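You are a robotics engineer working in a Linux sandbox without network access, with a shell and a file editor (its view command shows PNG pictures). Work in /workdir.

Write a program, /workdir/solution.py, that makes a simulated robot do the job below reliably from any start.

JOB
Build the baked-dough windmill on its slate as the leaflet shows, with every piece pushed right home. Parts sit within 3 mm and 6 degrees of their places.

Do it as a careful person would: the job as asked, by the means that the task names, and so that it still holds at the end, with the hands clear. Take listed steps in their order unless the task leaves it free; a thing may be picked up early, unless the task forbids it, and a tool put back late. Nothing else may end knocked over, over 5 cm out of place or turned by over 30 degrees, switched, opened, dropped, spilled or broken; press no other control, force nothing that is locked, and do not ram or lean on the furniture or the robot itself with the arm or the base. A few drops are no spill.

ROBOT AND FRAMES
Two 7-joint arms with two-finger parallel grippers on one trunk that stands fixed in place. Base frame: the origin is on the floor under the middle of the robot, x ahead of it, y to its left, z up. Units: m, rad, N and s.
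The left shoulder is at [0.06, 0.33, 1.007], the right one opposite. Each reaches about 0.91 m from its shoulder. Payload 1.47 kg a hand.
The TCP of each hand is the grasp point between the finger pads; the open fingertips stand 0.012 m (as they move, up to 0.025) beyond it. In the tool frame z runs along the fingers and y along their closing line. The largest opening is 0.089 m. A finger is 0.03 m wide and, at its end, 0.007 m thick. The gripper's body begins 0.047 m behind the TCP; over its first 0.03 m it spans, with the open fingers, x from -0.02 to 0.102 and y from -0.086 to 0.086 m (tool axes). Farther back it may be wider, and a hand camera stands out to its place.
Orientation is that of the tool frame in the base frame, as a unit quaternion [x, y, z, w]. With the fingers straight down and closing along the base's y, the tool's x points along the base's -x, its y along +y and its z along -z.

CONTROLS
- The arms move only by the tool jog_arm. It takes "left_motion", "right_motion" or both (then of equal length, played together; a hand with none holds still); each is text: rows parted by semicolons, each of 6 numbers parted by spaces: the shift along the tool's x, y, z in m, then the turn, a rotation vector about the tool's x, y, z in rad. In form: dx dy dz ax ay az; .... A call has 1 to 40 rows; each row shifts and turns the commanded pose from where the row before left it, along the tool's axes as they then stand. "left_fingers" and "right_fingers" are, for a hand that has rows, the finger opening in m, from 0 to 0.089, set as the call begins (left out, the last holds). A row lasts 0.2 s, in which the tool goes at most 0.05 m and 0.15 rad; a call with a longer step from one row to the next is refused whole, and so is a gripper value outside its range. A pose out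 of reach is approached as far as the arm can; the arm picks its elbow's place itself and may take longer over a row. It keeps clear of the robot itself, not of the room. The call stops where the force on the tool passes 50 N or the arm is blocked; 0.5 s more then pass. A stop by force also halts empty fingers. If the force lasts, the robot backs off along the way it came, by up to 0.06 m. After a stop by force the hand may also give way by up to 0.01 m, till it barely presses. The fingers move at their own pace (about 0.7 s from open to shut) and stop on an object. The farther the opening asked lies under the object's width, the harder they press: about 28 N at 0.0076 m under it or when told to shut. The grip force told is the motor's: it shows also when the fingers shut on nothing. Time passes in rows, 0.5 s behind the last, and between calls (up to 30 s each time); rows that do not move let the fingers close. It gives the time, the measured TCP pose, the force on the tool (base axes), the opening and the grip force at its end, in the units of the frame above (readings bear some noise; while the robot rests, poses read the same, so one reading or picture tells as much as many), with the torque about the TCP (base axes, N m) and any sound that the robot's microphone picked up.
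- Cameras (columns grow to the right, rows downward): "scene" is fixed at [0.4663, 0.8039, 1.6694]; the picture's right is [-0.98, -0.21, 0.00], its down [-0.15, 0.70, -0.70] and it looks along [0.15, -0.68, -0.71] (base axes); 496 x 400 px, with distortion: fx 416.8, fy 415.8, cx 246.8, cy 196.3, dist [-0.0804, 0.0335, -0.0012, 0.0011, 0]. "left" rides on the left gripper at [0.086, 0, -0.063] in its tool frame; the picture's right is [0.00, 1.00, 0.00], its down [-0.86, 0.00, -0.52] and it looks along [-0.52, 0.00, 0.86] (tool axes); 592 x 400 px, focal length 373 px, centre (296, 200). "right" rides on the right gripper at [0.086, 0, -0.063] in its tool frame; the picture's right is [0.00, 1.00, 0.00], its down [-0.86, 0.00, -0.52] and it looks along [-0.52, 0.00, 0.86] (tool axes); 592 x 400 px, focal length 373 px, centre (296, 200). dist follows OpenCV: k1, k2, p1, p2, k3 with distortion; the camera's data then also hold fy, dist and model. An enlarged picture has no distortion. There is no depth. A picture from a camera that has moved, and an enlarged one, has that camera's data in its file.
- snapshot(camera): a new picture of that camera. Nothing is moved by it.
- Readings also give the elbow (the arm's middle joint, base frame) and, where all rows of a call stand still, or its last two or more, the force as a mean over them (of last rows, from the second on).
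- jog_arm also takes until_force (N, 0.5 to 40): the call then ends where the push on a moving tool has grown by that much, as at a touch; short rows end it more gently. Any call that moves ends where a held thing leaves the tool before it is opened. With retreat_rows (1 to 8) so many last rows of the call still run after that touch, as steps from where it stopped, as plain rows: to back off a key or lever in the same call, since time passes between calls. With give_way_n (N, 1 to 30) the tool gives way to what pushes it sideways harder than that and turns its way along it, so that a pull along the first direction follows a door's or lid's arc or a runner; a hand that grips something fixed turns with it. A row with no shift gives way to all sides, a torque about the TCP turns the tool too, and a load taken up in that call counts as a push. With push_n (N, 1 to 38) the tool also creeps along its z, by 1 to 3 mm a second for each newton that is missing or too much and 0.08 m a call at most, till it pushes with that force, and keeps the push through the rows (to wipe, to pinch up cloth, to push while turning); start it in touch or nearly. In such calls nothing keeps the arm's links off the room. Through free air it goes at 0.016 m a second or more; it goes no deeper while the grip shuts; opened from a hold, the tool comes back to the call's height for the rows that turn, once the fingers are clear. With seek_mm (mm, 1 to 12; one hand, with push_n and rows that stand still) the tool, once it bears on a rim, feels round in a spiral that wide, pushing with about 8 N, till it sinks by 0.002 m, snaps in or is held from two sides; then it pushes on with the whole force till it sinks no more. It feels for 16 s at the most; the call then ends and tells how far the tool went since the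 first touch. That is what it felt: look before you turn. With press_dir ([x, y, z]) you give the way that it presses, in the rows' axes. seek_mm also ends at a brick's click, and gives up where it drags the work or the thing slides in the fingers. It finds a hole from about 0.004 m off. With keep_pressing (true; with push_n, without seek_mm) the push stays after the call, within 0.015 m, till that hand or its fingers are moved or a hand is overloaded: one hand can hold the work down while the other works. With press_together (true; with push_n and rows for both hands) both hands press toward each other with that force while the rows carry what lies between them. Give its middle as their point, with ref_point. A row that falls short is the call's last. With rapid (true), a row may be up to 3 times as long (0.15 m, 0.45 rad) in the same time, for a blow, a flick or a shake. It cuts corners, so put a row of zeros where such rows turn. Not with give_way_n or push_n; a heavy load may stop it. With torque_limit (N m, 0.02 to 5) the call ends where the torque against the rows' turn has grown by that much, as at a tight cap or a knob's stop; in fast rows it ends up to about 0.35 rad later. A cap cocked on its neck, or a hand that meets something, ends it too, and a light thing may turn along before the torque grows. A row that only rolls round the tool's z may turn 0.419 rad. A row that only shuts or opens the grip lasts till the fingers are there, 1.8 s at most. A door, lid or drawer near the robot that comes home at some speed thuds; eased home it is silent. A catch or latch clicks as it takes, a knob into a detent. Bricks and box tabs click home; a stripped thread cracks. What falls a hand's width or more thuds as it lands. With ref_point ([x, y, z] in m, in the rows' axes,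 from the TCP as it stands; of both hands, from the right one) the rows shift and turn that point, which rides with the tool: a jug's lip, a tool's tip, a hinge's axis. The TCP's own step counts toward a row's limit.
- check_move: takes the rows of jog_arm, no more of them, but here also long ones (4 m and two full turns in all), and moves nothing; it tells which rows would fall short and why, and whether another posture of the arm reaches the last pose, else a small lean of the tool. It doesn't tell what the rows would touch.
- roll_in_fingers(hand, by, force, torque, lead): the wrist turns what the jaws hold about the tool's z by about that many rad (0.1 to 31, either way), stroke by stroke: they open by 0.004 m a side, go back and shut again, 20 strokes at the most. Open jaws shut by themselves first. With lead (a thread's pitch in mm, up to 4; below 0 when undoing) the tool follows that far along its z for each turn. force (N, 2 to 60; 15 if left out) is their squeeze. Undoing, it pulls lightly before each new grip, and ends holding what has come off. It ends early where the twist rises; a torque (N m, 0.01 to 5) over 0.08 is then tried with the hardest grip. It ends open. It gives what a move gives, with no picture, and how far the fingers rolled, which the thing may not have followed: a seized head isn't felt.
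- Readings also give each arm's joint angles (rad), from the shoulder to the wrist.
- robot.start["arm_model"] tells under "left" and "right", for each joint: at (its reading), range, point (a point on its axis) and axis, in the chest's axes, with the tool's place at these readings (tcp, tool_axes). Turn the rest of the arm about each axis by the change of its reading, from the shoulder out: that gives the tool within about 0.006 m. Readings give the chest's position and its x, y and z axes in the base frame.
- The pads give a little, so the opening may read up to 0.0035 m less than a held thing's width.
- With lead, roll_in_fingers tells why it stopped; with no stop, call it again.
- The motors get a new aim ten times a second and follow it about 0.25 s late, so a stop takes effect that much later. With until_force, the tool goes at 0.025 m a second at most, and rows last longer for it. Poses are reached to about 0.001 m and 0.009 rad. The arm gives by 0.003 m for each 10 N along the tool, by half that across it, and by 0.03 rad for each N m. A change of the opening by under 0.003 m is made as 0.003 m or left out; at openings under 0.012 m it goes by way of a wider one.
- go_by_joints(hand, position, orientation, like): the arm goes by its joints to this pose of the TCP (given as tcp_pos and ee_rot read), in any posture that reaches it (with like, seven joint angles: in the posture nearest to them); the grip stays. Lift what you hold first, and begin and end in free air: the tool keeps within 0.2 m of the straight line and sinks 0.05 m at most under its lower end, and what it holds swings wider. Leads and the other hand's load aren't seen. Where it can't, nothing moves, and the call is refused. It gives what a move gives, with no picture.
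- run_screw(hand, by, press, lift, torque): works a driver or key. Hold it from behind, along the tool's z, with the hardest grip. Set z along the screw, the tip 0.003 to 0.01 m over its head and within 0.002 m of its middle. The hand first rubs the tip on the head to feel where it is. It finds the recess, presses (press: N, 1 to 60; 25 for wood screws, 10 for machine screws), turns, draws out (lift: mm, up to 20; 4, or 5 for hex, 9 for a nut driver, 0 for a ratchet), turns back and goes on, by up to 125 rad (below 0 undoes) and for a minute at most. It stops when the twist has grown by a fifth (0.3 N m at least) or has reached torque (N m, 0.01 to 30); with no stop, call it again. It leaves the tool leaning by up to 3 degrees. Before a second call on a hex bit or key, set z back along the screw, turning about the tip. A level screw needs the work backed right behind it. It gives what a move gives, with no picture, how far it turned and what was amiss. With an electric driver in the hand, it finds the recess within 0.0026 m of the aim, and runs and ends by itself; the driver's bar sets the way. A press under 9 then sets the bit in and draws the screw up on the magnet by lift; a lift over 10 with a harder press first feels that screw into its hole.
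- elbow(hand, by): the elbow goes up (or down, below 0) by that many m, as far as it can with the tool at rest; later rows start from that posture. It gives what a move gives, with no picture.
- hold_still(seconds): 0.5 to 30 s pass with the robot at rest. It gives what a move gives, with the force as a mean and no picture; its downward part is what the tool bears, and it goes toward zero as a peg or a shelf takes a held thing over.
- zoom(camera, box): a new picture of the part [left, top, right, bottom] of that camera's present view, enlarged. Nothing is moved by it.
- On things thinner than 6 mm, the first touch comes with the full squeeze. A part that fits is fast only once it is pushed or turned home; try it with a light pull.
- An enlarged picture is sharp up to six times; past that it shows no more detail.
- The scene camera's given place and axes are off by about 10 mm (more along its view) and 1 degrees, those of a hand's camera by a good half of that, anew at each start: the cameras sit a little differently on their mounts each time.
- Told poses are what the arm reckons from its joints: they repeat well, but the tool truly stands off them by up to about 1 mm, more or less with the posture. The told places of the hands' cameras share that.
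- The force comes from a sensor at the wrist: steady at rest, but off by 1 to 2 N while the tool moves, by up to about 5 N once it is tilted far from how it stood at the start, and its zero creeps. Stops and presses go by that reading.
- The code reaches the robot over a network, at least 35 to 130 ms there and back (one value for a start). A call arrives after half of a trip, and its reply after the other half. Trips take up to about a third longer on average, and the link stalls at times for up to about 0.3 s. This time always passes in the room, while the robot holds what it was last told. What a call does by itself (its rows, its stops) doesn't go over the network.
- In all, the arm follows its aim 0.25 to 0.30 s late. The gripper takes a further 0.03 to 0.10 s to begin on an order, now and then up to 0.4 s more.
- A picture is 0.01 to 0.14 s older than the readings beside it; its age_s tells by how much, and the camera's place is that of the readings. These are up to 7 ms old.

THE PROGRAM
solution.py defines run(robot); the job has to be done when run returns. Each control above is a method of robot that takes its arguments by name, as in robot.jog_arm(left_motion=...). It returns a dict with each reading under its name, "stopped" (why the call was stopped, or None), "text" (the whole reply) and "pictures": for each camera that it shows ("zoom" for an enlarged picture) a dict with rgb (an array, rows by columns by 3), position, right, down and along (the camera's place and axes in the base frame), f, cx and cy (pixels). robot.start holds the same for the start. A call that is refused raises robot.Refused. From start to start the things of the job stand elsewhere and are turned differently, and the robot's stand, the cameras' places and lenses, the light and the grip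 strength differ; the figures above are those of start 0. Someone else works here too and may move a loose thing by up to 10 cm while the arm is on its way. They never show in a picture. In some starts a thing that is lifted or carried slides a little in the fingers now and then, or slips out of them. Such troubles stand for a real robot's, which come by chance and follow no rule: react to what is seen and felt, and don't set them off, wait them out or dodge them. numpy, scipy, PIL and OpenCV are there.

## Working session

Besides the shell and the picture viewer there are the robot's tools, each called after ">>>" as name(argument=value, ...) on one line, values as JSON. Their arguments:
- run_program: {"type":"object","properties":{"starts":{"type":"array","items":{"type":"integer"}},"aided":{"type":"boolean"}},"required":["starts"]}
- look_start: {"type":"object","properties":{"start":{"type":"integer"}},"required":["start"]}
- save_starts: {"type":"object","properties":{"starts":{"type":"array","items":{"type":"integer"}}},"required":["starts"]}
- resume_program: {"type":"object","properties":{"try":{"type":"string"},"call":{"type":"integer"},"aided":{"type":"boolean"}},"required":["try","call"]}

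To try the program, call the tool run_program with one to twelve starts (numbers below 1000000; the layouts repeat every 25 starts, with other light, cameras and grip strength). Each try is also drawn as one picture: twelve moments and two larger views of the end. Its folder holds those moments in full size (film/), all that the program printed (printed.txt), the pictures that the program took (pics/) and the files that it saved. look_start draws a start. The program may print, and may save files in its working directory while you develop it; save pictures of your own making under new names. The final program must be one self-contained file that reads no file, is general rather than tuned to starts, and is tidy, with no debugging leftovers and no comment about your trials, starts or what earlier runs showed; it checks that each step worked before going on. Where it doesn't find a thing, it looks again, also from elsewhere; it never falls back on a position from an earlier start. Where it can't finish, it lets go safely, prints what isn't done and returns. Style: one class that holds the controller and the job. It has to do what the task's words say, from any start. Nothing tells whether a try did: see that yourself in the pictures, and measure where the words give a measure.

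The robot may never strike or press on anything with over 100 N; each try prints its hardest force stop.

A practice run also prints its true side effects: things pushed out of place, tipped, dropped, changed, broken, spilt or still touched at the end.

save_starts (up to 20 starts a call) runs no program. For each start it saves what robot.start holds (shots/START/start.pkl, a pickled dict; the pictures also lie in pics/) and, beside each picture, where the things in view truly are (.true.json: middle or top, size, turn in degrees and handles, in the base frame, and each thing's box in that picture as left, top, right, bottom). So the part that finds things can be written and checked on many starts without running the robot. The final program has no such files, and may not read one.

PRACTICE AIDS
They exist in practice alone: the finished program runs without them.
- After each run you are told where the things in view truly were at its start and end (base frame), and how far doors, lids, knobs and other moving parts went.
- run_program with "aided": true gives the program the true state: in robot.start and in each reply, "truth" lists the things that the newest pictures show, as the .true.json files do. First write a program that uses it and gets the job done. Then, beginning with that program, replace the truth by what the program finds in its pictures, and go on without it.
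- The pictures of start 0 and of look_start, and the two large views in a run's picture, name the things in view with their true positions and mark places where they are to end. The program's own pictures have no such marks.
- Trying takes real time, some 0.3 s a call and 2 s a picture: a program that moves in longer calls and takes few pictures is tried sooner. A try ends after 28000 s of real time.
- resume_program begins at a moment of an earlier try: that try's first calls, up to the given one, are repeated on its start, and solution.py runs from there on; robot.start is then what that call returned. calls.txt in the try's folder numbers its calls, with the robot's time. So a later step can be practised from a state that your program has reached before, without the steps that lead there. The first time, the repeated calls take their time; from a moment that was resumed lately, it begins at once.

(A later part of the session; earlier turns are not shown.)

```bash
cd /workdir && cat src/d_sight.py src/e_hunt.py
```

```text
# ---------------------------------------------------------------- gripper

CAMERA = framed([0.086, 0, -0.063], Y, [-0.8566, 0, -0.516], [-0.516, 0, 0.8566])


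FINGER_EDGES = np.array([[(-14.6, 0, -5), (-14.6, 0, -25)], [(-11, -0.25, -1.2), (11, -0.25, -1.2)],
                         [(15, 2.6, -0.8), (15, 6, -0.8)], [(15.6, 7.2, -4), (15.6, 7.2, -12)]]) * MM


def tip(opening):
    """How far the fingertips stand beyond the TCP."""
    return np.sqrt(0.055 ** 2 - (0.035465 - (0.0887 - opening) / 2) ** 2) - 0.030039


def finger_solids(opening):
    inner, end = opening / 2 / MM, tip(opening) / MM
    solids = []
    for s in (-1, 1):
        for ys, half, front in (((0, 1.7), 15, end - 1.2), ((1.7, 6.5), 15.6, end)):
            outline = [(-half, end - 40), (half, end - 40)] + [(side * (half - 3 + 3 * np.cos(a)), front - 3 + 3 * np.sin(a))
                                                                for side in (-1, 1) for a in np.linspace(0, np.pi / 2, 3)]
            solids.append(slab(outline, 1, [s * (inner + y) for y in ys]))
        solids.append(solid(box(16, (s * inner, s * (inner + 14)), (end - 44, end - 8)), ragged=True))
    return solids


@lru_cache(maxsize=None)
def fingers(opening):
    return shape(finger_solids(opening))


@lru_cache(maxsize=None)
def gripper(wide, narrow):
    """The room that the whole hand takes up while its fingers go between two openings (mm)."""
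    inner, outer, end = narrow / 2, wide / 2, tip(narrow * MM) / MM
    pads = [block(31.2, (s * inner, s * (outer + 6.7)), (end - 40, end - 3)) for s in (-1, 1)]
    pads += [solid(np.vstack([box(across, (s * inner, s * (outer + 6.7)), (z, z)) for across, z in ((31.2, end - 3), (26, end))])) for s in (-1, 1)]
    backs = [block(16, (s * inner, s * (outer + 14)), (end - 46, end - 8)) for s in (-1, 1)]
    links = [solid(np.vstack([box(28, (s * inner, s * (outer + 20)), (end - 42, end - 42)), box(28, (s * 14, s * (53 + 0.75 * outer)), (-60, -46)),
                              box(28, (s * inner, s * (53 + 0.75 * outer)), (-40, -40))])) for s in (-1, 1)]
    body = solid(np.vstack([box(50, 104, (-47, -75)), box(76, 104, (-110, -150))]))
    solids = [*pads, *backs, *links, body, block((-55, -25), 60, (-130, -70)), block((25, 112), 50, (-95, -47)),
              turned([(47, -150), (47, -290)], sides=12)]
    corners = np.vstack([s.corners for s in solids])
    return SimpleNamespace(solids=solids, holes=[], corners=corners, middle=np.array([0, 0, -0.13]), radius=0.18)


# ---------------------------------------------------------------- pictures

def view_of(picture, hand, opening, lenses):
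    """A hand camera's picture; lenses holds how each camera truly sits and how it shows the dough."""
    told = framed(picture['position'], picture['right'], picture['down'], picture['along'])
    image = cv2.GaussianBlur(np.asarray(picture['rgb'], np.float32), (0, 0), 0.8)
    tool = told @ inv(CAMERA)
    return SimpleNamespace(hand=hand, told=told, tool=tool, lenses=lenses, opening=opening, image=image, focal=picture['f'],
                           centre=np.float32([picture['cx'], picture['cy']]) - 0.5, size=np.array(image.shape[1::-1]), maps=None,
                           screens=[(fingers(round(opening, 3)), tool, 2.5 * MM)])


def camera(view):
    return view.told @ view.lenses[view.hand].mount


def pixels(view, points):
    """Where points in the camera's frame appear."""
    return view.centre + view.focal * points[..., :2] / np.maximum(points[..., 2:], 1e-3)


def in_picture(view, spots, border=4):
    return np.all((spots > border) & (spots < view.size - 1 - border), axis=-1)


def sampled(image, spots):
    flat = spots.reshape(-1, spots.shape[-2], 2).astype(np.float32)
    return cv2.remap(image, flat[..., 0], flat[..., 1], cv2.INTER_LINEAR, borderMode=cv2.BORDER_REPLICATE).reshape(*spots.shape[:-1], -1)


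def outline(form, eye, most=2000):
    """The edge samples of a shape that an eye in the shape's frame sees."""
    rays = eye - form.points
    index = np.flatnonzero(form.sharp | ((rays * form.one).sum(axis=1) * (rays * form.other).sum(axis=1) < 0))
    index = index[::len(index) // most + 1]
    return index[~hides(form, form.points[index], eye)]


def unhidden(view, points, others):
    """Which points of the room the picture shows, past the fingers and other things."""
    eye = camera(view)
    seen = in_picture(view, pixels(view, apply(inv(eye), points)))
    rays = unit(points - eye[:3, 3])
    for form, frame, margin in others:
        way = apply(frame, form.middle) - eye[:3, 3]
        near = seen & (way @ way - (rays @ way) ** 2 < (form.radius + abs(margin)) ** 2)
        if near.any():
            back = inv(frame)
            seen[near] = ~hides(form, apply(back, points[near]), apply(back, eye[:3, 3]), margin)
    return seen


def sighting(view, form, frame, others, most=2000):
    """The edge points of a thing that a picture should show, with their directions."""
    index = outline(form, apply(np.linalg.inv(frame), camera(view)[:3, 3]), most)
    index = index[unhidden(view, apply(frame, form.points[index]), others)]
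    return SimpleNamespace(view=view, points=form.points[index], along=form.along[index])


def finger_sighting(view):
    ends = FINGER_EDGES + [0, view.opening / 2, tip(view.opening)]
    rows = np.array([sample for side in (-1, 1) for a, b in ends * [1, side, 1] for sample in along_edge(a, b, 0.5 * MM)])
    rows = rows[in_picture(view, pixels(view, apply(inv(camera(view)) @ view.tool, rows[:, :3])), 10)]
    return SimpleNamespace(view=view, points=rows[:, :3], along=rows[:, 3:])


def projected(view, points, along):
    """Pixels and unit normals of edge points in the camera's frame."""
    spots = pixels(view, points)
    ahead = unit(pixels(view, points + 0.1 * MM * along) - spots)
    return spots, np.stack([-ahead[..., 1], ahead[..., 0]], axis=-1)


def nearest_edges(view, spots, normals, reach):
    """How far across each spot the picture has an edge, in pixels, and how clear that edge is (0 to 1)."""
    steps = np.arange(-np.ceil(reach) - 1, np.ceil(reach) + 1.1, 0.5)
    line = spots[:, None] + steps[:, None] * normals[:, None]
    profile = sum(sampled(view.image, line + k * (normals[:, None, ::-1] * [1, -1])) for k in (-1.5, 0, 1.5)) / 3
    slope = length(profile[:, 2:] - profile[:, :-2])
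    contrast = slope / (profile[:, 1:-1].mean(axis=2) + 30)
    peaks = (slope[:, 1:-1] >= slope[:, 2:]) & (slope[:, 1:-1] > slope[:, :-2])
    merit = peaks * np.sqrt(np.minimum(contrast[:, 1:-1], 0.3)) * np.exp(-(steps[2:-2] / reach) ** 2)
    row, best = np.arange(len(spots)), merit.argmax(axis=1) + 1
    before, at, after = (slope[row, best + k] for k in (-1, 0, 1))
    between = np.clip(0.25 * (before - after) / np.minimum(before - 2 * at + after, -1e-6), -0.5, 0.5)
    return steps[best + 1] + between, peaks.any(axis=1) / (1 + (0.06 / (contrast[row, best] + 1e-6)) ** 2)


def best_slide(view, spots, normals, reach):
    """The shift, of up to reach pixels, that lays most of some edge points on edges."""
    some = slice(None, None, len(spots) // 300 + 1)
    layers = np.rint(np.arctan2(-normals[some, 0], normals[some, 1]) * 8 / np.pi).astype(int) % 8
    shifts = spots_within([-reach] * 2, [reach + 1] * 2, max(2, reach // 16)).reshape(-1, 2)
    marks = looked_up(view, evidence(view, shadow_of(view, []), max(2, reach / 10)), layers, *(spots[some].T[:, None] + shifts.T[..., None])).mean(axis=1)
    return shifts[np.argmax(marks - 0.06 * (length(shifts) / reach) ** 2)]


def adjust(sightings, placing, spread, reaches, numbers=None):
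    """Fits numbers, expected within spread of zero, so that placing(numbers) lays each sighting on its picture's edges.

    There is one round for each reach (pixels); with a wide one, each sighting is first slid as a whole.
    """
    numbers = np.zeros(len(spread)) if numbers is None else numbers
    firmness = np.diag(1 / spread ** 2)
    for sweep in reaches:
        reach = sweep if sweep < 16 else 6
        frames = placing(numbers)
        trials = [placing(numbers + 1e-6 * one) for one in np.eye(len(spread))]
        rates, errors, weights = [np.zeros((0, len(spread)))], [[]], [[]]
        for i, seen in enumerate(sightings):
            if len(seen.points):
                spots, normals = projected(seen.view, apply(frames[i], seen.points), seen.along @ frames[i][:3, :3].T)
                slide = best_slide(seen.view, spots, normals, sweep) if sweep > reach else np.zeros(2)
                offsets, clarity = nearest_edges(seen.view, spots + slide, normals, reach)
                moved = pixels(seen.view, apply(np.array([t[i] for t in trials]), seen.points))
                rates.append(((moved - spots) * normals).sum(axis=2).T / 1e-6)
                errors.append(offsets + normals @ slide)
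                weights.append(clarity * min(1, 60 / len(spots)) / 0.6 ** 2)
        rates, errors, weights = np.vstack(rates), np.concatenate(errors), np.concatenate(weights)
        step = np.zeros(len(spread))
        for scale in (sweep, *[0.35 * reach] * 4) if sweep > reach else [0.35 * reach] * 4:
            trust = weights / (1 + ((errors - rates @ step) / scale) ** 2)
            firmness = (rates.T * trust) @ rates + np.diag(1 / spread ** 2)
            step = np.linalg.solve(firmness, (rates.T * trust) @ errors - numbers / spread ** 2)
        numbers = numbers + step
    return numbers, np.linalg.inv(firmness)


def agreement(sightings, frames):
    """How well edges that should show do show (0 to 1), and how many should."""
    marks = [[]]
    for seen, frame in zip(sightings, frames):
        if len(seen.points):
            offsets, clarity = nearest_edges(seen.view, *projected(seen.view, apply(frame, seen.points), seen.along @ frame[:3, :3].T), 1.5)
            marks.append(clarity * np.exp(-(offsets / 1.3) ** 2))
    marks = np.concatenate(marks)
    return marks.sum() / (len(marks) + 5), len(marks)


def refine(views, form, frame, spread, reaches, others=()):
    """The pose near a given one at which a shape fits the pictures best, how well it fits, and the number of its edge points in view."""
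    about = apply(frame, form.middle)
    backs = [inv(camera(view)) for view in views]
    seen = [sighting(view, form, frame, [*view.screens, *others], 400) for view in views]
    numbers, _ = adjust(seen, lambda change: [back @ nudged(frame, about, change) for back in backs], np.asarray(spread), reaches)
    frame = nudged(frame, about, numbers)
    return frame, *agreement(seen, [back @ frame for back in backs])


# ---------------------------------------------------------------- finding things

# Brightness, redness and yellowness (logarithms) against the dough of the base, with their spreads.
COLOURS = {'brown': [(-0.2, -0.03, 0.07), (0.55, 0.1, 0.19)], 'gold': [(0.25, -0.26, 0.31), (0.55, 0.11, 0.055)],
           'dark': [(-0.55, -0.05, -0.08), (0.4, 0.12, 0.15)], 'flour': [(0.45, -0.36, 0.21), (0.5, 0.08, 0.055)],
           'slate': [(-0.6, -0.38, 0.1), (0.45, 0.12, 0.11)], 'board': [(0.5, -0.35, 0.21), (0.35, 0.05, 0.05)],
           'wood': [(0.25, -0.19, 0.2), (0.4, 0.07, 0.06)]}
USUAL_DOUGH = np.array([135.0, 80.0, 46.0])
ASPECTS = directions(160).astype(np.float32)
UNKNOWN = 0.4


def tint(rgb, dough):
    red, green, blue = np.moveaxis(np.log((rgb + 5) / (dough + 5)), -1, 0)
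    return np.stack([(red + green + blue) / 3, red - green, green - blue - 1.3 * (red - green)], axis=-1)


def colour_match(tints, colour):
    mean, spread = np.array(COLOURS[colour], np.float32)
    return np.exp(-0.25 * length((tints - mean) / spread) ** 3)


def shadow_of(view, others):
    """The part of a picture that the fingers and other things take up."""
    mask = np.zeros(view.size[::-1], np.uint8)
    for form, frame, margin in [*view.screens, *others]:
        local = inv(camera(view)) @ frame
        for body in form.solids if margin >= 0 else ():
            points = apply(local, body.corners)
            if points[:, 2].min() > 0.01:
                hull = cv2.convexHull(pixels(view, points).round().astype(np.int32))
                cv2.fillConvexPoly(mask, hull, 1)
                cv2.polylines(mask, [hull], True, 1, max(1, round(2 * margin * view.focal / points[:, 2].mean())))
    return mask


def evidence(view, shadow, slack):
    """Maps of a picture, in hundredths above or below not knowing: edges in eight directions, spread by slack pixels, then the colours."""
    if view.maps is None:
        slopes = [cv2.Sobel(view.image, cv2.CV_32F, *axis) / 8 for axis in ((1, 0), (0, 1))]
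        across = np.array([length(-np.sin(a) * slopes[0] + np.cos(a) * slopes[1]) for a in np.arange(8, dtype=np.float32) * np.pi / 8])
        contrast = np.maximum(across - np.roll(across, 4, axis=0), 1e-3) / (view.image.mean(axis=2) + 30)
        tints = tint(view.image, np.float32(view.lenses[view.hand].dough))
        edges, colours, view.maps = 1 / (1 + (0.06 / contrast) ** 2), [colour_match(tints, c) for c in COLOURS], []
        for _ in range(4):
            near = [cv2.GaussianBlur(cv2.dilate(e, cv2.getStructuringElement(cv2.MORPH_CROSS, (3, 3))), (0, 0), 0.7) for e in edges]
            view.maps.append(np.int8(100 * (np.array([1.15 * n - 0.4 * cv2.blur(n, (13, 13)) for n in near] + colours) - UNKNOWN)))
            edges = [cv2.dilate(e, np.ones((2, 2), np.uint8), anchor=(0, 0))[::2, ::2] for e in edges]
            colours = [cv2.resize(c, edges[0].shape[::-1], interpolation=cv2.INTER_AREA) for c in colours]
    level = int(np.clip(np.log2(slack / 1.1), 0, 3))
    clear = np.pad(shadow[::2 ** level, ::2 ** level][1:-1, 1:-1] == 0, 1)
    return view.maps[level] * clear


def looked_up(view, maps, layers, columns, rows):
    scale = np.float32(maps.shape[2] / view.size[0])
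    columns, rows = (np.clip((at + np.float32(0.5)) * scale, 0, size - 1).astype(np.int32) for at, size in zip((columns, rows), maps.shape[:0:-1]))
    return maps.take((layers * maps.shape[1] + rows) * maps.shape[2] + columns) * np.float32(0.01)


def spread_over(index, weights, count):
    """A fixed number of picks, each as often as its weight asks."""
    return index[np.searchsorted(np.cumsum(weights) / weights.sum(), (np.arange(count) + 0.5) / count)] if len(index) else np.zeros(count, int)


def aspects(form):
    """For each direction of view: 40 edge points that a shape shows, 16 coloured points, points just along those edges; and the colours."""
    if form.aspects is None:
        rows = []
        for way in ASPECTS:
            eye = form.middle + 0.3 * way
            edge, face = outline(form, eye, 140), np.flatnonzero(form.normals @ way > 0.1)
            face = spread_over(face, form.normals[face] @ way, 40)
            face = face[~hides(form, form.skin[face], eye)]
            edge, face = spread_over(edge, length(np.cross(form.along[edge], way)) + 1e-6, 40), spread_over(face, np.ones(len(face)), 16)
            points = np.vstack([form.points[edge], form.skin[face], form.points[edge] + MM * form.along[edge]])
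            rows.append((np.insert(points, 3, 1, axis=1).T, [8 + list(COLOURS).index(c) for c in form.colours[face]]))
        form.aspects = [np.array(part, kind) for part, kind in zip(zip(*rows), (np.float32, np.int32))]
    return form.aspects


def likeness(view, shadow, form, frames, step):
    """How much a picture speaks for (above zero) or against a shape at each of many poses, good to about a step."""
    points, layers = aspects(form)
    back, marks = np.float32(inv(camera(view))), np.zeros(len(frames))
    lens = np.float32([[view.focal, 0, view.centre[0], 0], [0, view.focal, view.centre[1], 0], [0, 0, 1, 0]]) @ back
    middles = (np.float32(frames).reshape(-1, 4) @ np.float32([*form.middle, 1])).reshape(-1, 4)
    x, y, depth = lens @ middles.T
    reach = 0.5 * form.radius * view.focal
    shown = np.flatnonzero((depth > 0.05) & (np.minimum(x, y) > -reach) & (x < view.size[0] * depth + reach) & (y < view.size[1] * depth + reach))
    if len(shown):
        maps = evidence(view, shadow, 0.6 * step * view.focal / np.median(depth[shown]))
        for rows in np.array_split(shown, len(shown) // 1000 + 1):
            some = np.float32(frames[rows])
            which = (np.einsum('nij,ni->nj', some[:, :3, :3], np.float32(camera(view)[:3, 3]) - middles[rows, :3]) @ ASPECTS.T).argmax(axis=1)
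            x, y, depth = (lens @ some @ points[which]).swapaxes(0, 1)
            x, y = x / depth, y / depth
            slant = np.int32(np.arctan2(y[:, 56:] - y[:, :40], x[:, 56:] - x[:, :40]) * np.float32(8 / np.pi) + np.float32(8.5)) & 7
            found = looked_up(view, maps, np.hstack([slant, layers[which]]), x[:, :56], y[:, :56])
            edges, colours = found[:, :40].mean(axis=1), found[:, 40:].mean(axis=1)
            marks[rows] = 0.4 * edges + 0.2 * colours + 0.4 * np.minimum(edges, colours)
    return marks


def grain(form):
    """The step in which a shape is looked for."""
    return np.clip(form.radius / 7, 4 * MM, 8 * MM)


def unlike(kind, frames, count, apart):
    """Of many poses, the numbers of the first few of which no two put the piece in nearly the same place."""
    probes = kind.form.middle + kind.form.radius * np.vstack([0 * X, X, Y, Z]) * 0.7
    kept, left, points = [], np.arange(len(frames)), apply(frames, probes)
    while len(left) and len(kept) < count:
        kept.append(left[0])
        twins = apply(frames[left[0]] @ kind.alike, probes)
        near = length(points[left, 0] - twins[0, 0]) < 2 * apart
        near[near] = length(points[left[near], None] - twins).max(axis=2).min(axis=1) < apart
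        left = left[~near]
    return np.array(kept)


def search(views, kind, frames, spread, others):
    """The poses, best first with their marks, that grow out of many guesses when they are laid on the pictures."""
    form, step, spread = kind.form, grain(kind.form), np.asarray(spread)
    shadows = [shadow_of(view, others) for view in views]
    for share, count in ((1, 40), (0.5, 16), (0.25, 5)):
        marks = sum(likeness(view, shadow, form, frames, share * step) for view, shadow in zip(views, shadows))
        order = np.argsort(-marks)[:3000]
        order = order[unlike(kind, frames[order], count, step * 1.2)]
        best = np.float64(frames[order])
        jitter = RANDOM.normal(size=(len(best), 50, 6)) * np.minimum(spread, 0.5 * share * step / np.array([1, 1, 1, *[form.radius] * 3]))
        frames = np.vstack([best, *nudged(best[:, None], apply(best, form.middle[None]), jitter)])
    fits = []
    for frame in best[marks[order] >= marks[order[0]] - 0.4 * abs(marks[order[0]])]:
        middles = np.array([apply(inv(camera(view)) @ frame, form.middle) for view in views])
        nearest = [views[i] for i in np.argsort(middles[:, 2]) if in_picture(views[i], pixels(views[i], middles[i]), -10)][:5]
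        reach = np.clip(0.3 * step * views[0].focal / middles[:, 2].mean(), 2.5, 8)
        frame, mark, _ = refine(nearest, form, pose(frame[:3, 3], turn_of(frame)), np.minimum(spread, [3 * MM] * 3 + [0.15] * 3), (reach, 0.7 * reach, 2, 1.5), others)
        fits.append((colouring(nearest, form, frame, others) * mark, frame))
    return sorted(fits, key=lambda fit: -fit[0])


def colours_seen(view, form, frame, others):
    """The picture's colours on the skin of a shape, and the colours that it has there."""
    points = apply(frame, form.skin)
    seen = (unit(camera(view)[:3, 3] - points) * (form.normals @ frame[:3, :3].T)).sum(axis=1) > 0.3
    seen[seen] = unhidden(view, points[seen], [*view.screens, *others, (form, frame, -0.05 * MM)])
    spots = pixels(view, apply(inv(camera(view)), points[seen]))
    return sampled(view.image, spots) if len(spots) else np.zeros((0, 3)), form.colours[seen]


def colouring(views, form, frame, others):
    """How well the colours fit (0 to 1)."""
    marks = [[0]]
    for view in views:
        rgb, colours = colours_seen(view, form, frame, others)
        marks += [colour_match(tint(rgb[colours == c], view.lenses[view.hand].dough), c) for c in set(colours)]
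    return min(1, np.concatenate(marks).mean() / 0.6)


def headings(kind, stance):
    """A stance turned every way about the vertical, as finely as the search needs."""
    folds = max(1, np.sum(kind.alike[:, :3, :3] @ stance[2, :3] @ stance[2, :3] > 0.999))
    count = int(np.ceil(2 * np.pi / folds * length(apply(stance, kind.form.corners - kind.form.middle)[:, :2]).max() / (1.3 * grain(kind.form))))
    return spin(Z, np.arange(count) * 360 / folds / count) @ stance


def likely_spots(views, form, spots, ground, others):
    """Spots, the likeliest first, over which the pictures show edges and the colours of a shape."""
    names, counts = np.unique(form.colours, return_counts=True)
    layers = [8 + list(COLOURS).index(name) for name in names[counts > 0.2 * counts.sum()]]
    middles, marks, seen = np.column_stack([spots, ground(spots) + min(np.ptp(form.corners[:, 2]) / 2, 0.02)]), 0, 0.7
    for view in views:
        points, shadow = apply(inv(camera(view)), middles), shadow_of(view, others)
        size = np.clip(np.median(np.ptp(form.corners, axis=0)), 0.016, 0.04) * view.focal / max(0.05, np.median(points[:, 2]))
        maps = evidence(view, shadow, size / 5)
        span = (max(3, round(size * maps.shape[2] / view.size[0])),) * 2
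        clear = maps.any(axis=0)
        edges, colours = (cv2.blur(np.float32(maps[rows].max(axis=0) + 100 * UNKNOWN) * clear, span) for rows in (slice(8), layers))
        shown = np.minimum(edges / 50, 1) * np.minimum(colours / 70, 1) ** 2
        marks = marks + looked_up(view, (100 * shown * clear)[None], 0, *pixels(view, points).T)
        seen = seen + looked_up(view, 100 * clear[None], 0, *pixels(view, points).T)
    return spots[np.argsort(-marks / seen)[:max(1, np.sum(marks > 0.08 * seen))]]


def lying(form, turns, spots, ground):
    """Poses of a shape, in given turns, resting at the first of some spots."""
    spots = spots[:max(1, 50000 // len(turns))]
    frames = np.repeat(np.float32(turns @ pose(-form.middle))[:, None], len(spots), axis=1)
    for row in frames:
        feet = apply(row[0], form.feet)
        feet = feet[np.argsort(feet[:, 2])[:max(4, min(24, np.sum(feet[:, 2] < feet[:, 2].min() + 13 * MM)))]]
        row[:, :3, 3] += np.column_stack([spots, (ground(spots[:, None] + feet[:, :2]) - feet[:, 2]).max(axis=1)])
    return frames.reshape(-1, 4, 4)


def on_board(spots):
    return np.full(spots.shape[:-1], TABLE + 0.012)


def spots_within(low, high, step):
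    return np.stack(np.meshgrid(*(np.arange(a, b, step) for a, b in zip(low, high)), indexing='ij'), axis=-1)


def find_board(views, around, top):
    """The pale board under everything: its shape and pose."""
    spots = spots_within(around - [0.4, 0.6], around + [0.3, 0.6], 2 * MM)
    pale = seen = 0
    for view in views:
        where = pixels(view, apply(inv(camera(view)), np.insert(spots, 2, top, axis=-1)))
        clear = in_picture(view, where) & (sampled(np.float32(shadow_of(view, [])), where)[..., 0] < 0.5)
        pale = pale + clear * colour_match(tint(sampled(view.image, where), view.lenses[view.hand].dough), 'board')
        seen = seen + clear
    mask = cv2.morphologyEx(np.uint8(pale > 0.35 * seen), cv2.MORPH_OPEN, np.ones((3, 3), np.uint8))
    _, labels, stats, _ = cv2.connectedComponentsWithStats(mask)
    patches = 1 + np.flatnonzero(stats[1:, cv2.CC_STAT_AREA] > 0.1 * stats[1:, cv2.CC_STAT_AREA].max())
    centre, size, angle = cv2.minAreaRect(np.float32(spots[np.isin(labels, patches)] / MM))
    return shape([block(*np.add(size, 1), (-12, 0), 'board')], spacing=6), pose([*np.multiply(centre, MM), top], Z * angle * DEG)
```

```bash
cd /workdir && cat src/f_plan.py && sed -n 1,300p src/g_main.py
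```

```text
# ---------------------------------------------------------------- grasps and paths

SPHERE = directions(500)
PLAY = 9
BACK_OFF = at_mm(0, 0, -70)


def holds(kind):
    """The ways to hold a piece: tool poses in its frame, the widths between the pads, costs, and groups that point alike."""
    if kind.holds is None:
        rows, heads = [], []
        for grip, angle in product(kind.grips, range(0, 360, 15)):
            low, high = grip.corners.min(axis=0), grip.corners.max(axis=0)
            closing, width = np.eye(3)[grip.axis], (high - low)[grip.axis]
            forward_axis = apply(spin(closing, angle), np.roll(closing, 1))
            frame = grip.turn @ framed((low + high) / 2, np.cross(closing, forward_axis), closing, forward_axis)
            lines = [[0] if c else np.linspace(a, b, int((b - a) / MM) + 1) for a, b, c in zip(low, high, closing)]
            face = apply(inv(frame) @ grip.turn, np.stack(np.meshgrid(*lines), axis=-1).reshape(-1, 3))[:, ::2]
            x, y, z = apply(inv(frame), kind.form.cloud).T
            middle = apply(inv(frame), kind.form.middle)[::2]
            for side in np.array([0, -4, 4, -8, 8, -11, 11, -15, 15]) * MM:
                under = face[np.abs(face[:, 0] - side) < 13 * MM]
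                if len(under) < 8:
                    continue
                wider = (np.abs(x - side) < 16.5 * MM) & (np.abs(np.abs(y) - width / 2 - 11 * MM) < 10 * MM)
                deepest = min(z[wider].min(initial=1) - 1.3 * MM, z[np.abs(x - side) < 28 * MM].min() + 50 * MM,
                              under[:, 1].max() - 1.2 * MM, under[:, 1].min() + 24 * MM)
                for end in deepest - np.array([0, 1.5, 3, 4.5, 6.5, 9, 12, 15]) * MM:
                    patch = under[under[:, 1] < end - MM]
                    if len(patch) >= 6 and end - patch[:, 1].min() > 4.9 * MM:
                        cost = (grip.cost + 0.6 * np.log(max(1, 14 * MM / (end - patch[:, 1].min()))) + 0.4 * np.log(max(1, 6 * MM / length(patch.std(axis=0))))
                                + abs(patch[:, 0].mean() - side) / 0.04 + length(patch.mean(axis=0) - middle) / 0.12)
                        rows += [(len(heads) + flip, side * (1 - 2 * flip), end - tip(width), width, cost) for flip in (0, 1)]
            heads += [frame @ pose(-Z * 0.018) @ spin(Z, turn) for turn in (0, 180)]
        group, side, depth, widths, costs = np.array(rows).T
        group, heads = group.astype(int), np.array(heads)
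        tools = heads[group] @ pose(np.column_stack([side, 0 * side, depth + 0.018]))
        _, first, group = np.unique(group, return_index=True, return_inverse=True)
        kind.holds = SimpleNamespace(tools=tools, widths=widths, costs=costs, group=group, heads=tools[first], spans=widths[first])
    return kind.holds


def openings(width):
    """The openings (mm) between which the fingers go on a thing of some width."""
    narrow = round(width / MM)
    return min(89, narrow + PLAY), narrow


def nearness(form, frame, cloud, within=0.03):
    """The least gap between a shape at a pose and a cloud of points."""
    points = apply(inv(frame), cloud)
    points = points[np.all((points > form.corners.min(axis=0) - within) & (points < form.corners.max(axis=0) + within), axis=1)]
    return min(gap_to(body, points).min(initial=within) for body in form.solids)


def effort(arm, tools):
    """How awkward tool poses are for an arm; endless where it cannot reach them."""
    angles, room = posture(arm, tools)
    costs = (np.clip(1 - room / 0.03, 0, 1) + 2 * np.maximum(np.abs(angles[:, 6]) - 2.3, 0) + 0.05 * np.abs(angles[:, 6])
             + 0.2 * np.abs(angles[:, 4]) + np.maximum(0.6 - angles[:, 5], 0) + 2 * np.maximum(angles[:, 3] - 2.4, 0))
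    inboard = tools[:, 1, 3] * np.sign(arm.shoulder[1]) < -0.22
    return np.where(at_ease(arm, angles, tools) & (room > 0.006) & (np.abs(angles[:, 6]) < 2.8) & ~inboard, costs, np.inf)


def straight(start, end, stride=0.035):
    """The poses of a straight move, one for each row."""
    turn = turn_of(inv(start) @ end)
    count = max(1, int(np.ceil(max(length((end - start)[:3, 3]) / stride, length(turn) / 0.12))))
    shares = np.arange(1, count + 1)[:, None] / count
    return pose(shares * (end - start)[:3, 3]) @ start @ pose(turn=shares * turn)


def swing(arm, start, end):
    """The poses on the way that the joints take evenly, kept from sagging."""
    (first, last), _ = posture(arm, np.array([start, end]))
    count = int(np.abs(last - first).max() / 0.1) + 2
    path = forward(arm, first + np.linspace(0, 1, count)[1:, None] * (last - first))[0]
    path[:, 2, 3] = np.maximum(path[:, 2, 3], min(start[2, 3], end[2, 3]))
    path[-1] = end
    return np.vstack([straight(a, b, 0.045) for a, b in zip([start, *path], path)])


def postures_along(arm, angles, path):
    """The postures that an arm takes on a path, or None where it would not keep up."""
    rows = []
    for goal in path:
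        angles = follow(arm, follow(arm, angles, goal[None]), goal[None])
        rows.append(angles[0])
    return np.array(rows) if at_ease(arm, np.array(rows), path)[len(rows) // 8:].all() else None


def limbs(arm, angles):
    """Points along the arm from the elbow to the fingers, for rows of joint angles."""
    tools, points, _ = forward(arm, angles)
    joints = np.concatenate([points[:, [3, 5]], apply(tools, [(0, 0, -0.22), (0, 0, -0.04), (0.07, 0, -0.07)])], axis=1)
    return np.concatenate([joints[:, :-1] + share * np.diff(joints, axis=1) for share in (0.25, 0.5, 0.75, 1)], axis=1)


def crowding(gaps):
    """What it costs to work with so little room."""
    return np.where(gaps > MM, 2 * np.clip(1 - (gaps - MM) / (7 * MM), 0, 1) ** 2, np.inf)


def viewpoints(target, ways, distance):
    """Tool poses whose camera looks at a target along each of some ways, rolled all round."""
    right = unit(np.cross(ways, X + 2 * Z))
    cameras = np.array([framed(target - distance * w, r, np.cross(w, r), w) for w, r in zip(ways, right)])
    return cameras[:, None] @ spin(Z, np.arange(0, 360, 15)) @ inv(CAMERA)


def slanting(heading, degrees):
    """For each direction of view, the cost of being off one that leans from straight down toward a heading."""
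    return 4 * np.arccos(SPHERE @ apply(spin(Z, heading) @ spin(Y, -degrees), -Z))


def nearest_alike(kind, frame, wanted):
    """Of the poses in which a piece looks the same, the one that is turned most like a wanted one."""
    frames = frame @ kind.alike
    return frames[np.einsum('nij,ij->n', frames[:, :3, :3], wanted[:3, :3]).argmax()]


def offset(kind, frame, wanted):
    """How far (m) and by what angle a piece is off a wanted pose."""
    frame = nearest_alike(kind, frame, wanted)
    angle = length(turn_of(inv(wanted) @ frame)) if len(kind.alike) < 24 else np.arccos(min(1, frame[:3, 2] @ wanted[:3, 2]))
    return length(apply(frame, kind.form.middle) - apply(wanted, kind.form.middle)), angle


# ---------------------------------------------------------------- the job

HANDS = ('left', 'right')
OTHER = {'left': 'right', 'right': 'left'}
SIDE = {'left': 1, 'right': -1}
PARKED = {hand: pose([0.36, 0.5 * side, 1.08], Z * side * 25 * DEG) @ spin(Y, -20) @ spin(X, 180) for hand, side in SIDE.items()}
ABOVE_ALL = TABLE + 0.1
HOVER = 18 * MM
LIFT = 30 * MM
FOUND = 0.3
FLAT = np.array([5 * MM, 5 * MM, 0.7 * MM, 0.01, 0.01, 0.3])
FREE = np.array([5 * MM, 5 * MM, 2 * MM, 0.2, 0.2, 0.3])
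IN_HAND = np.array([2 * MM, 0.4 * MM, 2 * MM, 0.015, 0.06, 0.025])
STEADY = np.array([3 * MM, 3 * MM, 1.5 * MM, 0.004, 0.004, 0.02])
LOOSE = np.array([3 * MM, 3 * MM, 3 * MM, 0.04, 0.04, 0.05])
PLAINEST_FIRST = ('gallery deck', 'dark sail', 'roof', 'large storey', 'medium storey', 'small storey', 'light sail', 'two-window wall',
                  'door wall', 'one-window wall', 'picket fence', 'wheat sheaf', 'axle', 'hub cap', 'flour sack', 'doorstep', 'finial')


class Windmill:
    """Drives both arms and builds the mill. A step that goes wrong raises RuntimeError and is tried anew."""

    def __init__(self, robot):
        self.robot, self.now = robot, robot.start
        self.arms = {hand: arm_model(robot.start, hand) for hand in HANDS}
        self.lenses = {hand: SimpleNamespace(mount=np.eye(4), dough=USUAL_DOUGH, focal=robot.start['pictures'][hand]['f']) for hand in HANDS}
        self.kit = kit()
        self.base, self.rack, self.board = self.thing('base'), self.thing('rack'), self.thing('board')
        self.pieces = [self.thing(name) for name, *_ in leaflet()]
        self.built = [self.base]

    def thing(self, name):
        kind = self.kit.get(name)
        return SimpleNamespace(name=name, kind=kind, form=kind and kind.form, frame=None, mark=0, hand=None, grasp=None, width=None)

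    # ------------------------------------------------------------ the room

    def things(self, *but):
        return [t for t in (self.board, self.rack, self.base, *self.pieces) if t.frame is not None and not any(t is b for b in but)]

    def supports(self):
        return [t for t in (self.board, self.rack, self.base) if t.frame is not None]

    def load(self, hand):
        return next((t for t in self.pieces if t.hand == hand), None)

    def middle(self, thing):
        return apply(thing.frame, thing.form.middle)

    def cloud(self, *but):
        return np.vstack([np.zeros((0, 3))] + [apply(t.frame, t.form.cloud) for t in self.things(*but)])

    def screens(self, *but):
        """What may hide a thing from a camera."""
        return [(t.form, t.frame, -0.7 * MM if t is self.board or t is self.rack or t is self.base else MM) for t in self.things(*but)]

    def ground(self, spots):
        """The height of the table, board, rack or base at spots."""
        heights = np.full(spots.shape[:-1], TABLE)
        for top in self.supports():
            half = top.form.corners.max(axis=0)[:2] - 2 * MM
            over = np.all(np.abs((spots - top.frame[:2, 3]) @ top.frame[:2, :2]) < half, axis=-1)
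            heights = np.where(over, np.maximum(heights, top.frame[2, 3]), heights)
        return heights

    def clearance(self, form, frame, cloud):
        """The room that a shape leaves to things, to the ground (counted twice) and to the leaflet behind the board."""
        corners = apply(frame, form.corners)
        back = max([apply(t.frame, t.form.corners)[:, 0].max() for t in self.supports()], default=0.8) + 15 * MM
        return min(nearness(form, frame, cloud), 2 * (corners[:, 2] - self.ground(corners[:, :2])).min(),
                   (back + 0.27 * (corners[:, 2] - TABLE) - corners[:, 0]).min())

    # ------------------------------------------------------------ moving

    def tool(self, hand):
        return pose(self.now[hand + '_tcp_pos'], Rotation.from_quat(self.now[hand + '_ee_rot']).as_rotvec())

    def angles(self, hand):
        return np.array([self.now[hand + '_joint angles']])

    def opening(self, hand):
        return self.now[hand + '_opening']

    def move(self, hand, path=(), opening=None, rest=2, **options):
        """Leads a hand through poses, one a row; tells whether it got to their end without a stop."""
        poses = [self.tool(hand), *path]
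        poses = np.array(poses + poses[-1:] * rest)
        steps = inv(poses[:-1]) @ poses[1:]
        rows = [' '.join(f'{value:.6f}' for value in row) for row in np.column_stack([steps[:, :3, 3], turn_of(steps)])]
        if opening is not None:
            options[hand + '_fingers'] = float(np.clip(opening, 0, 0.089))
        for first in range(0, len(rows), 40):
            self.now = self.robot.jog_arm(**{hand + '_motion': '; '.join(rows[first:first + 40])}, **options)
            if self.now['stopped']:
                break
        load = self.load(hand)
        if load:
            load.frame = self.tool(hand) @ load.grasp
            if not self.gripping(hand):
                load.hand, load.mark = None, 0
                raise RuntimeError(f'the {load.name} slipped out')
        return not self.now['stopped']

    def glide(self, hand, goal, stride=0.02, **options):
        return self.move(hand, straight(self.tool(hand), goal, stride), **options)

    def gripping(self, hand):
        return self.now[hand + '_finger_force'] > 2

    def room_at(self, hand, tools, opening):
        """For each tool pose in turn: the clearance of the hand with its load, and their lowest point."""
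        load, spans = self.load(hand), [round(value / MM) for value in (self.opening(hand), opening or self.opening(hand))]
        cloud = self.cloud(load)
        for tool in tools:
            bodies = [(gripper(max(spans), min(spans)), tool)] + ([(load.form, tool @ load.grasp)] if load else [])
            yield min(self.clearance(*body, cloud) for body in bodies), min(apply(frame, form.corners)[:, 2].min() for form, frame in bodies)

    def apart(self, hand, postures):
        """Which postures keep an arm well away from the other."""
        other = limbs(self.arms[OTHER[hand]], self.angles(OTHER[hand]))[0]
        return length(limbs(self.arms[hand], postures)[:, :, None] - other).min(axis=(1, 2)) > 0.17

    def ways(self, hand, goal, opening):
        """Paths to a pose that keep clear of all things, the shortest first: straight, or up, across and down."""
        arm, ends = self.arms[hand], (self.tool(hand), goal)
        rooms = [room for room, _ in self.room_at(hand, ends, opening)]
        if length((goal - ends[0])[:3, 3]) < 0.08 and length(turn_of(inv(ends[0]) @ goal)) < 0.5:
            if all(room > min(*rooms, 0.02) - 2 * MM for room, _ in self.room_at(hand, straight(*ends, 0.01), opening)):
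                yield straight(*ends)
        shifts = np.array([(-back, 0, up) for up in (0, 0.03, 0.06, 0.1, 0.15, 0.2, 0.26) for back in (0, 0.05, 0.12)])
        vias = [shifted(end, shifts) for end in ends]
        reached = [np.flatnonzero(np.isfinite(effort(arm, via)) | (length(shifts) == 0)) for via in vias]

        @lru_cache(maxsize=None)
        def open_exit(end, index):
            path = straight(ends[end], vias[end][index], 0.012)
            needs = np.minimum(0.02, min(rooms[end], 3 * MM) - MM + 0.25 * length((path - ends[end])[:, :3, 3]))
            found = list(self.room_at(hand, path, opening))
            return all(room > need for (room, _), need in zip(found, needs)) and found[-1][0] > 0.02 and found[-1][1] > ABOVE_ALL

        for first, last in sorted(product(*reached), key=lambda pair: np.abs(shifts[list(pair)]).sum()):
            if open_exit(0, first) and open_exit(1, last):
                across = swing(arm, vias[0][first], vias[1][last])
                fine = np.vstack([straight(a, b, 0.02) for a, b in zip(across, across[1:])] + [across[:1]])
                if all(room > 0.02 and low > ABOVE_ALL - 0.01 for room, low in self.room_at(hand, fine[RANDOM.permutation(len(fine))], opening)):
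                    yield np.vstack([straight(ends[0], vias[0][first]), [vias[0][first]], across, [vias[1][last]], straight(vias[1][last], goal, 0.025)])

    def reach(self, hand, goal, opening=None):
        """Takes a hand to a pose if there is a way; tells whether there was."""
        for path in islice(self.ways(hand, goal, opening), 8):
            postures = postures_along(self.arms[hand], self.angles(hand), path)
            if postures is not None and self.apart(hand, postures).all():
                if not self.move(hand, path, opening) or length((self.tool(hand) - goal)[:3, 3]) > 0.015:
                    raise RuntimeError(f'the {hand} arm was held up on its way')
                return True
        return False

    def travel(self, hand, goal, opening=None):
        if not self.reach(hand, goal, opening):
            self.park(OTHER[hand])
            self.park(hand)
            if not self.reach(hand, goal, opening):
                raise RuntimeError(f'there is no way for the {hand} hand')

    def drift(self, hand):
        return np.abs(posture(self.arms[hand], self.tool(hand)[None])[0] - self.angles(hand)).max()

    def park(self, hand):
        """Takes a hand out of the way, with its elbow up."""
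        goal = PARKED[hand]
        away = length((self.tool(hand) - goal)[:3, 3]) > 0.02
        if away and self.base.frame is not None and self.reach(hand, goal):
            away = False
        elif away and self.tool(hand)[2, 3] < 1:
            self.glide(hand, shifted(self.tool(hand), [-0.03, 0, 1.03 - self.tool(hand)[2, 3]]))
        if away or self.drift(hand) > 0.2:
            self.now = self.robot.go_by_joints(hand=hand, position=goal[:3, 3].tolist(), like=posture(self.arms[hand], goal[None])[0][0].tolist(),
                                               orientation=Rotation.from_matrix(goal[:3, :3]).as_quat().tolist())

    # ------------------------------------------------------------ looking

    def look(self, hand, target=None, field=0.1):
        """A picture from a hand; with a target, enlarged to about that field (m from top to bottom) around it."""
        lens, whole = self.lenses[hand], np.array([592, 400])
        if target is None:
            picture = self.robot.snapshot(camera=hand)['pictures'][hand]
        else:
            point = apply(inv(self.tool(hand) @ CAMERA @ lens.mount), target)
            half = whole * np.clip(field * lens.focal / point[2] / whole[1], 0.17, 1) / 2
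            centre = np.clip(whole / 2 + lens.focal * point[:2] / point[2], half, whole - half)
            picture = self.robot.zoom(camera=hand, box=np.rint([*(centre - half), *(centre + half)]).astype(int).tolist())['pictures']['zoom']
        view = view_of(picture, hand, self.opening(hand), self.lenses)
        view.screens.append((gripper(*[round(self.opening(OTHER[hand]) / MM)] * 2), self.tool(OTHER[hand]), 2 * MM))
        return view

    def aim(self, hand, points, distance, costs, wrist=None, but=()):
        """Brings a hand's camera to see points, from the cheapest direction that is free; tells whether there was one."""
        arm, target = self.arms[hand], np.mean(points, axis=0)
        ways = np.flatnonzero(costs < 3.5)
        tools = viewpoints(target, SPHERE[ways], distance)
        flat = tools.reshape(-1, 4, 4)
        postures, _ = posture(arm, flat)
        turning = 0.1 * np.abs(postures - self.angles(hand)).sum(axis=1) if wrist is None else 1.5 * np.abs(postures[:, 6] - wrist)
        fit = (apply(flat, gripper(89, 89).corners)[..., 2].min(axis=1) > ABOVE_ALL + 0.005) & self.apart(hand, postures)
        totals = np.where(fit, effort(arm, flat) + turning, np.inf).reshape(len(ways), -1) + costs[ways, None]
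        screens = self.screens(*but) + [(gripper(*[round(self.opening(OTHER[hand]) / MM)] * 2), self.tool(OTHER[hand]), 0)]
        for row, way in zip(totals, SPHERE[ways]):
            if row.min() < totals.min() + 4:
                row += 4 * np.mean(np.any([hides(form, apply(inv(frame), points), apply(inv(frame), target - distance * way), margin)
                                           for form, frame, margin in screens], axis=0))
        order = np.argsort(totals, axis=None)[:min(400, np.isfinite(totals).sum())]
        clear = (tool for tool, (room, _) in zip(flat[order], self.room_at(hand, flat[order], 0.089)) if room > 0.025)
        return any(self.reach(hand, tool, None if self.load(hand) else 0.089) for tool in islice(clear, 0, 40, 8))

    def overview(self, hand, target, heading=0, slant=0, distance=0.33, wrist=0):
        """A list of one picture of a place, or of none where the hand cannot get it in view."""
        return [self.look(hand)] if self.aim(hand, [target], distance, slanting(heading, slant), wrist, self.things()) else []

    def find_base(self):
        """Finds the base in a picture from high up, and takes what is built on it along."""
        kind = self.base.kind
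        for hand, target in (('left', (0.64, 0.03)), ('right', (0.64, -0.1)), ('left', (0.55, 0.25)), ('right', (0.55, -0.3))):
            views = self.overview(hand, np.array([*target, TABLE]), distance=0.48)
            self.park(hand)
            if views:
                spots = spots_within(np.subtract(target, 0.25), np.add(target, 0.25), grain(kind.form)).reshape(-1, 2)
                frames = lying(kind.form, headings(kind, np.eye(4)), likely_spots(views, kind.form, spots, on_board, []), on_board)
                spread = [8 * MM, 8 * MM, 10 * MM, 0.015, 0.015, 0.1]
                best = search(views, kind, frames, spread, [])[0][1]
                mark, frame = max((search(views, kind, (best @ spin(Z, turn))[None], spread, [])[0] for turn in (0, 180)), key=lambda fit: fit[0])
                if mark > 0.2:
                    return self.base_at(pose([*frame[:2, 3], TABLE + 0.034], Z * np.arctan2(frame[1, 0], frame[0, 0])))
        raise RuntimeError('the base is not to be seen')

    def base_at(self, frame):
        for thing in self.built[1:]:
            thing.frame = frame @ inv(self.base.frame) @ thing.frame
        self.base.frame = frame

    def calibrate(self, hand):
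        """Finds from the base and the fingers how a camera truly sits and how it shows the dough."""
        start, form, lens = self.base.frame, self.base.form, self.lenses[hand]
        views = [view for wrist in (-1.3, 0, 1.3) for view in self.overview(hand, start[:3, 3], distance=0.31, wrist=wrist)]
        spread = np.concatenate([[8 * MM] * 3, [0.015] * 3, [10 * MM, 10 * MM, 0.3 * MM, 0.001, 0.001, 0.05], *[[0.4 * MM] * 3 + [0.001] * 3] * len(views)])

        def placing(numbers):
            back, frame = inv(pose(numbers[:3], numbers[3:6])), nudged(start, start[:3, 3], numbers[6:12])
            slips = numbers[12:].reshape(-1, 2, 3)
            return [back @ inv(view.told @ pose(*slip)) @ frame for view, slip in zip(views, slips)] + [back @ inv(CAMERA)] * len(views)

        numbers, frame = np.zeros(len(spread)), start
        for reaches, own in (((32, 12, 8, 6), []), ((5, 3, 2), []), ((8, 6, 4, 3), views), ((2, 1.5), views)):
            seen = [sighting(view, form, frame, view.screens) for view in views]
            numbers, _ = adjust(seen + [finger_sighting(view) for view in own], placing, spread, reaches, numbers)
            lens.mount, frame = pose(numbers[:3], numbers[3:6]), nudged(start, start[:3, 3], numbers[6:12])
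        if len(views) < 2 or agreement(seen, placing(numbers))[0] < FOUND:
            lens.mount = np.eye(4)
            raise RuntimeError(f'the {hand} camera does not show the base where it should be')
        lens.dough = np.median(np.vstack([rgb[colours == 'brown'] for rgb, colours in (colours_seen(v, form, frame, []) for v in views)]), axis=0)
        self.base_at(frame)
        return views[1:2]

    def scan(self, hand):
        """Pictures of a hand's half of the board, from above and from aslant."""
        side, views = SIDE[hand], []
        for back, out, heading, slant in ((0.19, 0.08, 0, 0), (0.1, 0.3, 60, 45), (0, 0.31, 0, 0), (0.18, 0.35, 0, 0), (0.12, 0.27, -70, 45)):
            views += self.overview(hand, self.base.frame[:3, 3] + [-back, out * side, -0.02], heading * side, slant)
        self.park(hand)
        return views

    def survey(self):
        """Calibrates both cameras and finds everything."""
        views = []
        for hand in HANDS:
            self.park(hand)
        self.find_base()
        for hand in HANDS:
            views += self.calibrate(hand) + self.scan(hand)
        self.board.form, self.board.frame = find_board(views, self.base.frame[:2, 3], TABLE + 0.012)
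        self.find_pieces(views)

    def find_pieces(self, views):
        kind, spots = self.rack.kind, self.spots(grain(self.rack.form))
        spots = spots[np.all([np.isclose(self.ground(spots + 0.08 * way), on_board(spots)) for way in SPHERE[240:260, :2]], axis=0)]
        frames = lying(kind.form, headings(kind, np.eye(4)), spots, on_board)
        self.rack.frame = search(views, kind, frames, FLAT, self.screens() + [(self.base.form, self.base.frame, MM)])[0][1]
        for thing in sorted(self.pieces, key=lambda t: PLAINEST_FIRST.index(t.name)):
            usual = {'doorstep': thing.kind.stances, 'axle': [upright(X)]}.get(thing.name, [np.eye(4)])
            self.hunt(thing, views, usual, self.spots(grain(thing.form)))

    def spots(self, step, around=None, within=np.inf):
        """A grid over the board and the table beside it."""
        corners = apply(self.board.frame, self.board.form.corners)[:, :2]
        spots = spots_within(corners.min(axis=0) - [0.05, 0.1], corners.max(axis=0) + [0.03, 0.1], step).reshape(-1, 2)
        return spots if around is None else spots[length(spots - around[:2]) < within]

    def hunt(self, thing, views, stances, spots):
        """Finds a piece that lies in one of some stances, or stands in the rack, at one of some spots."""
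```

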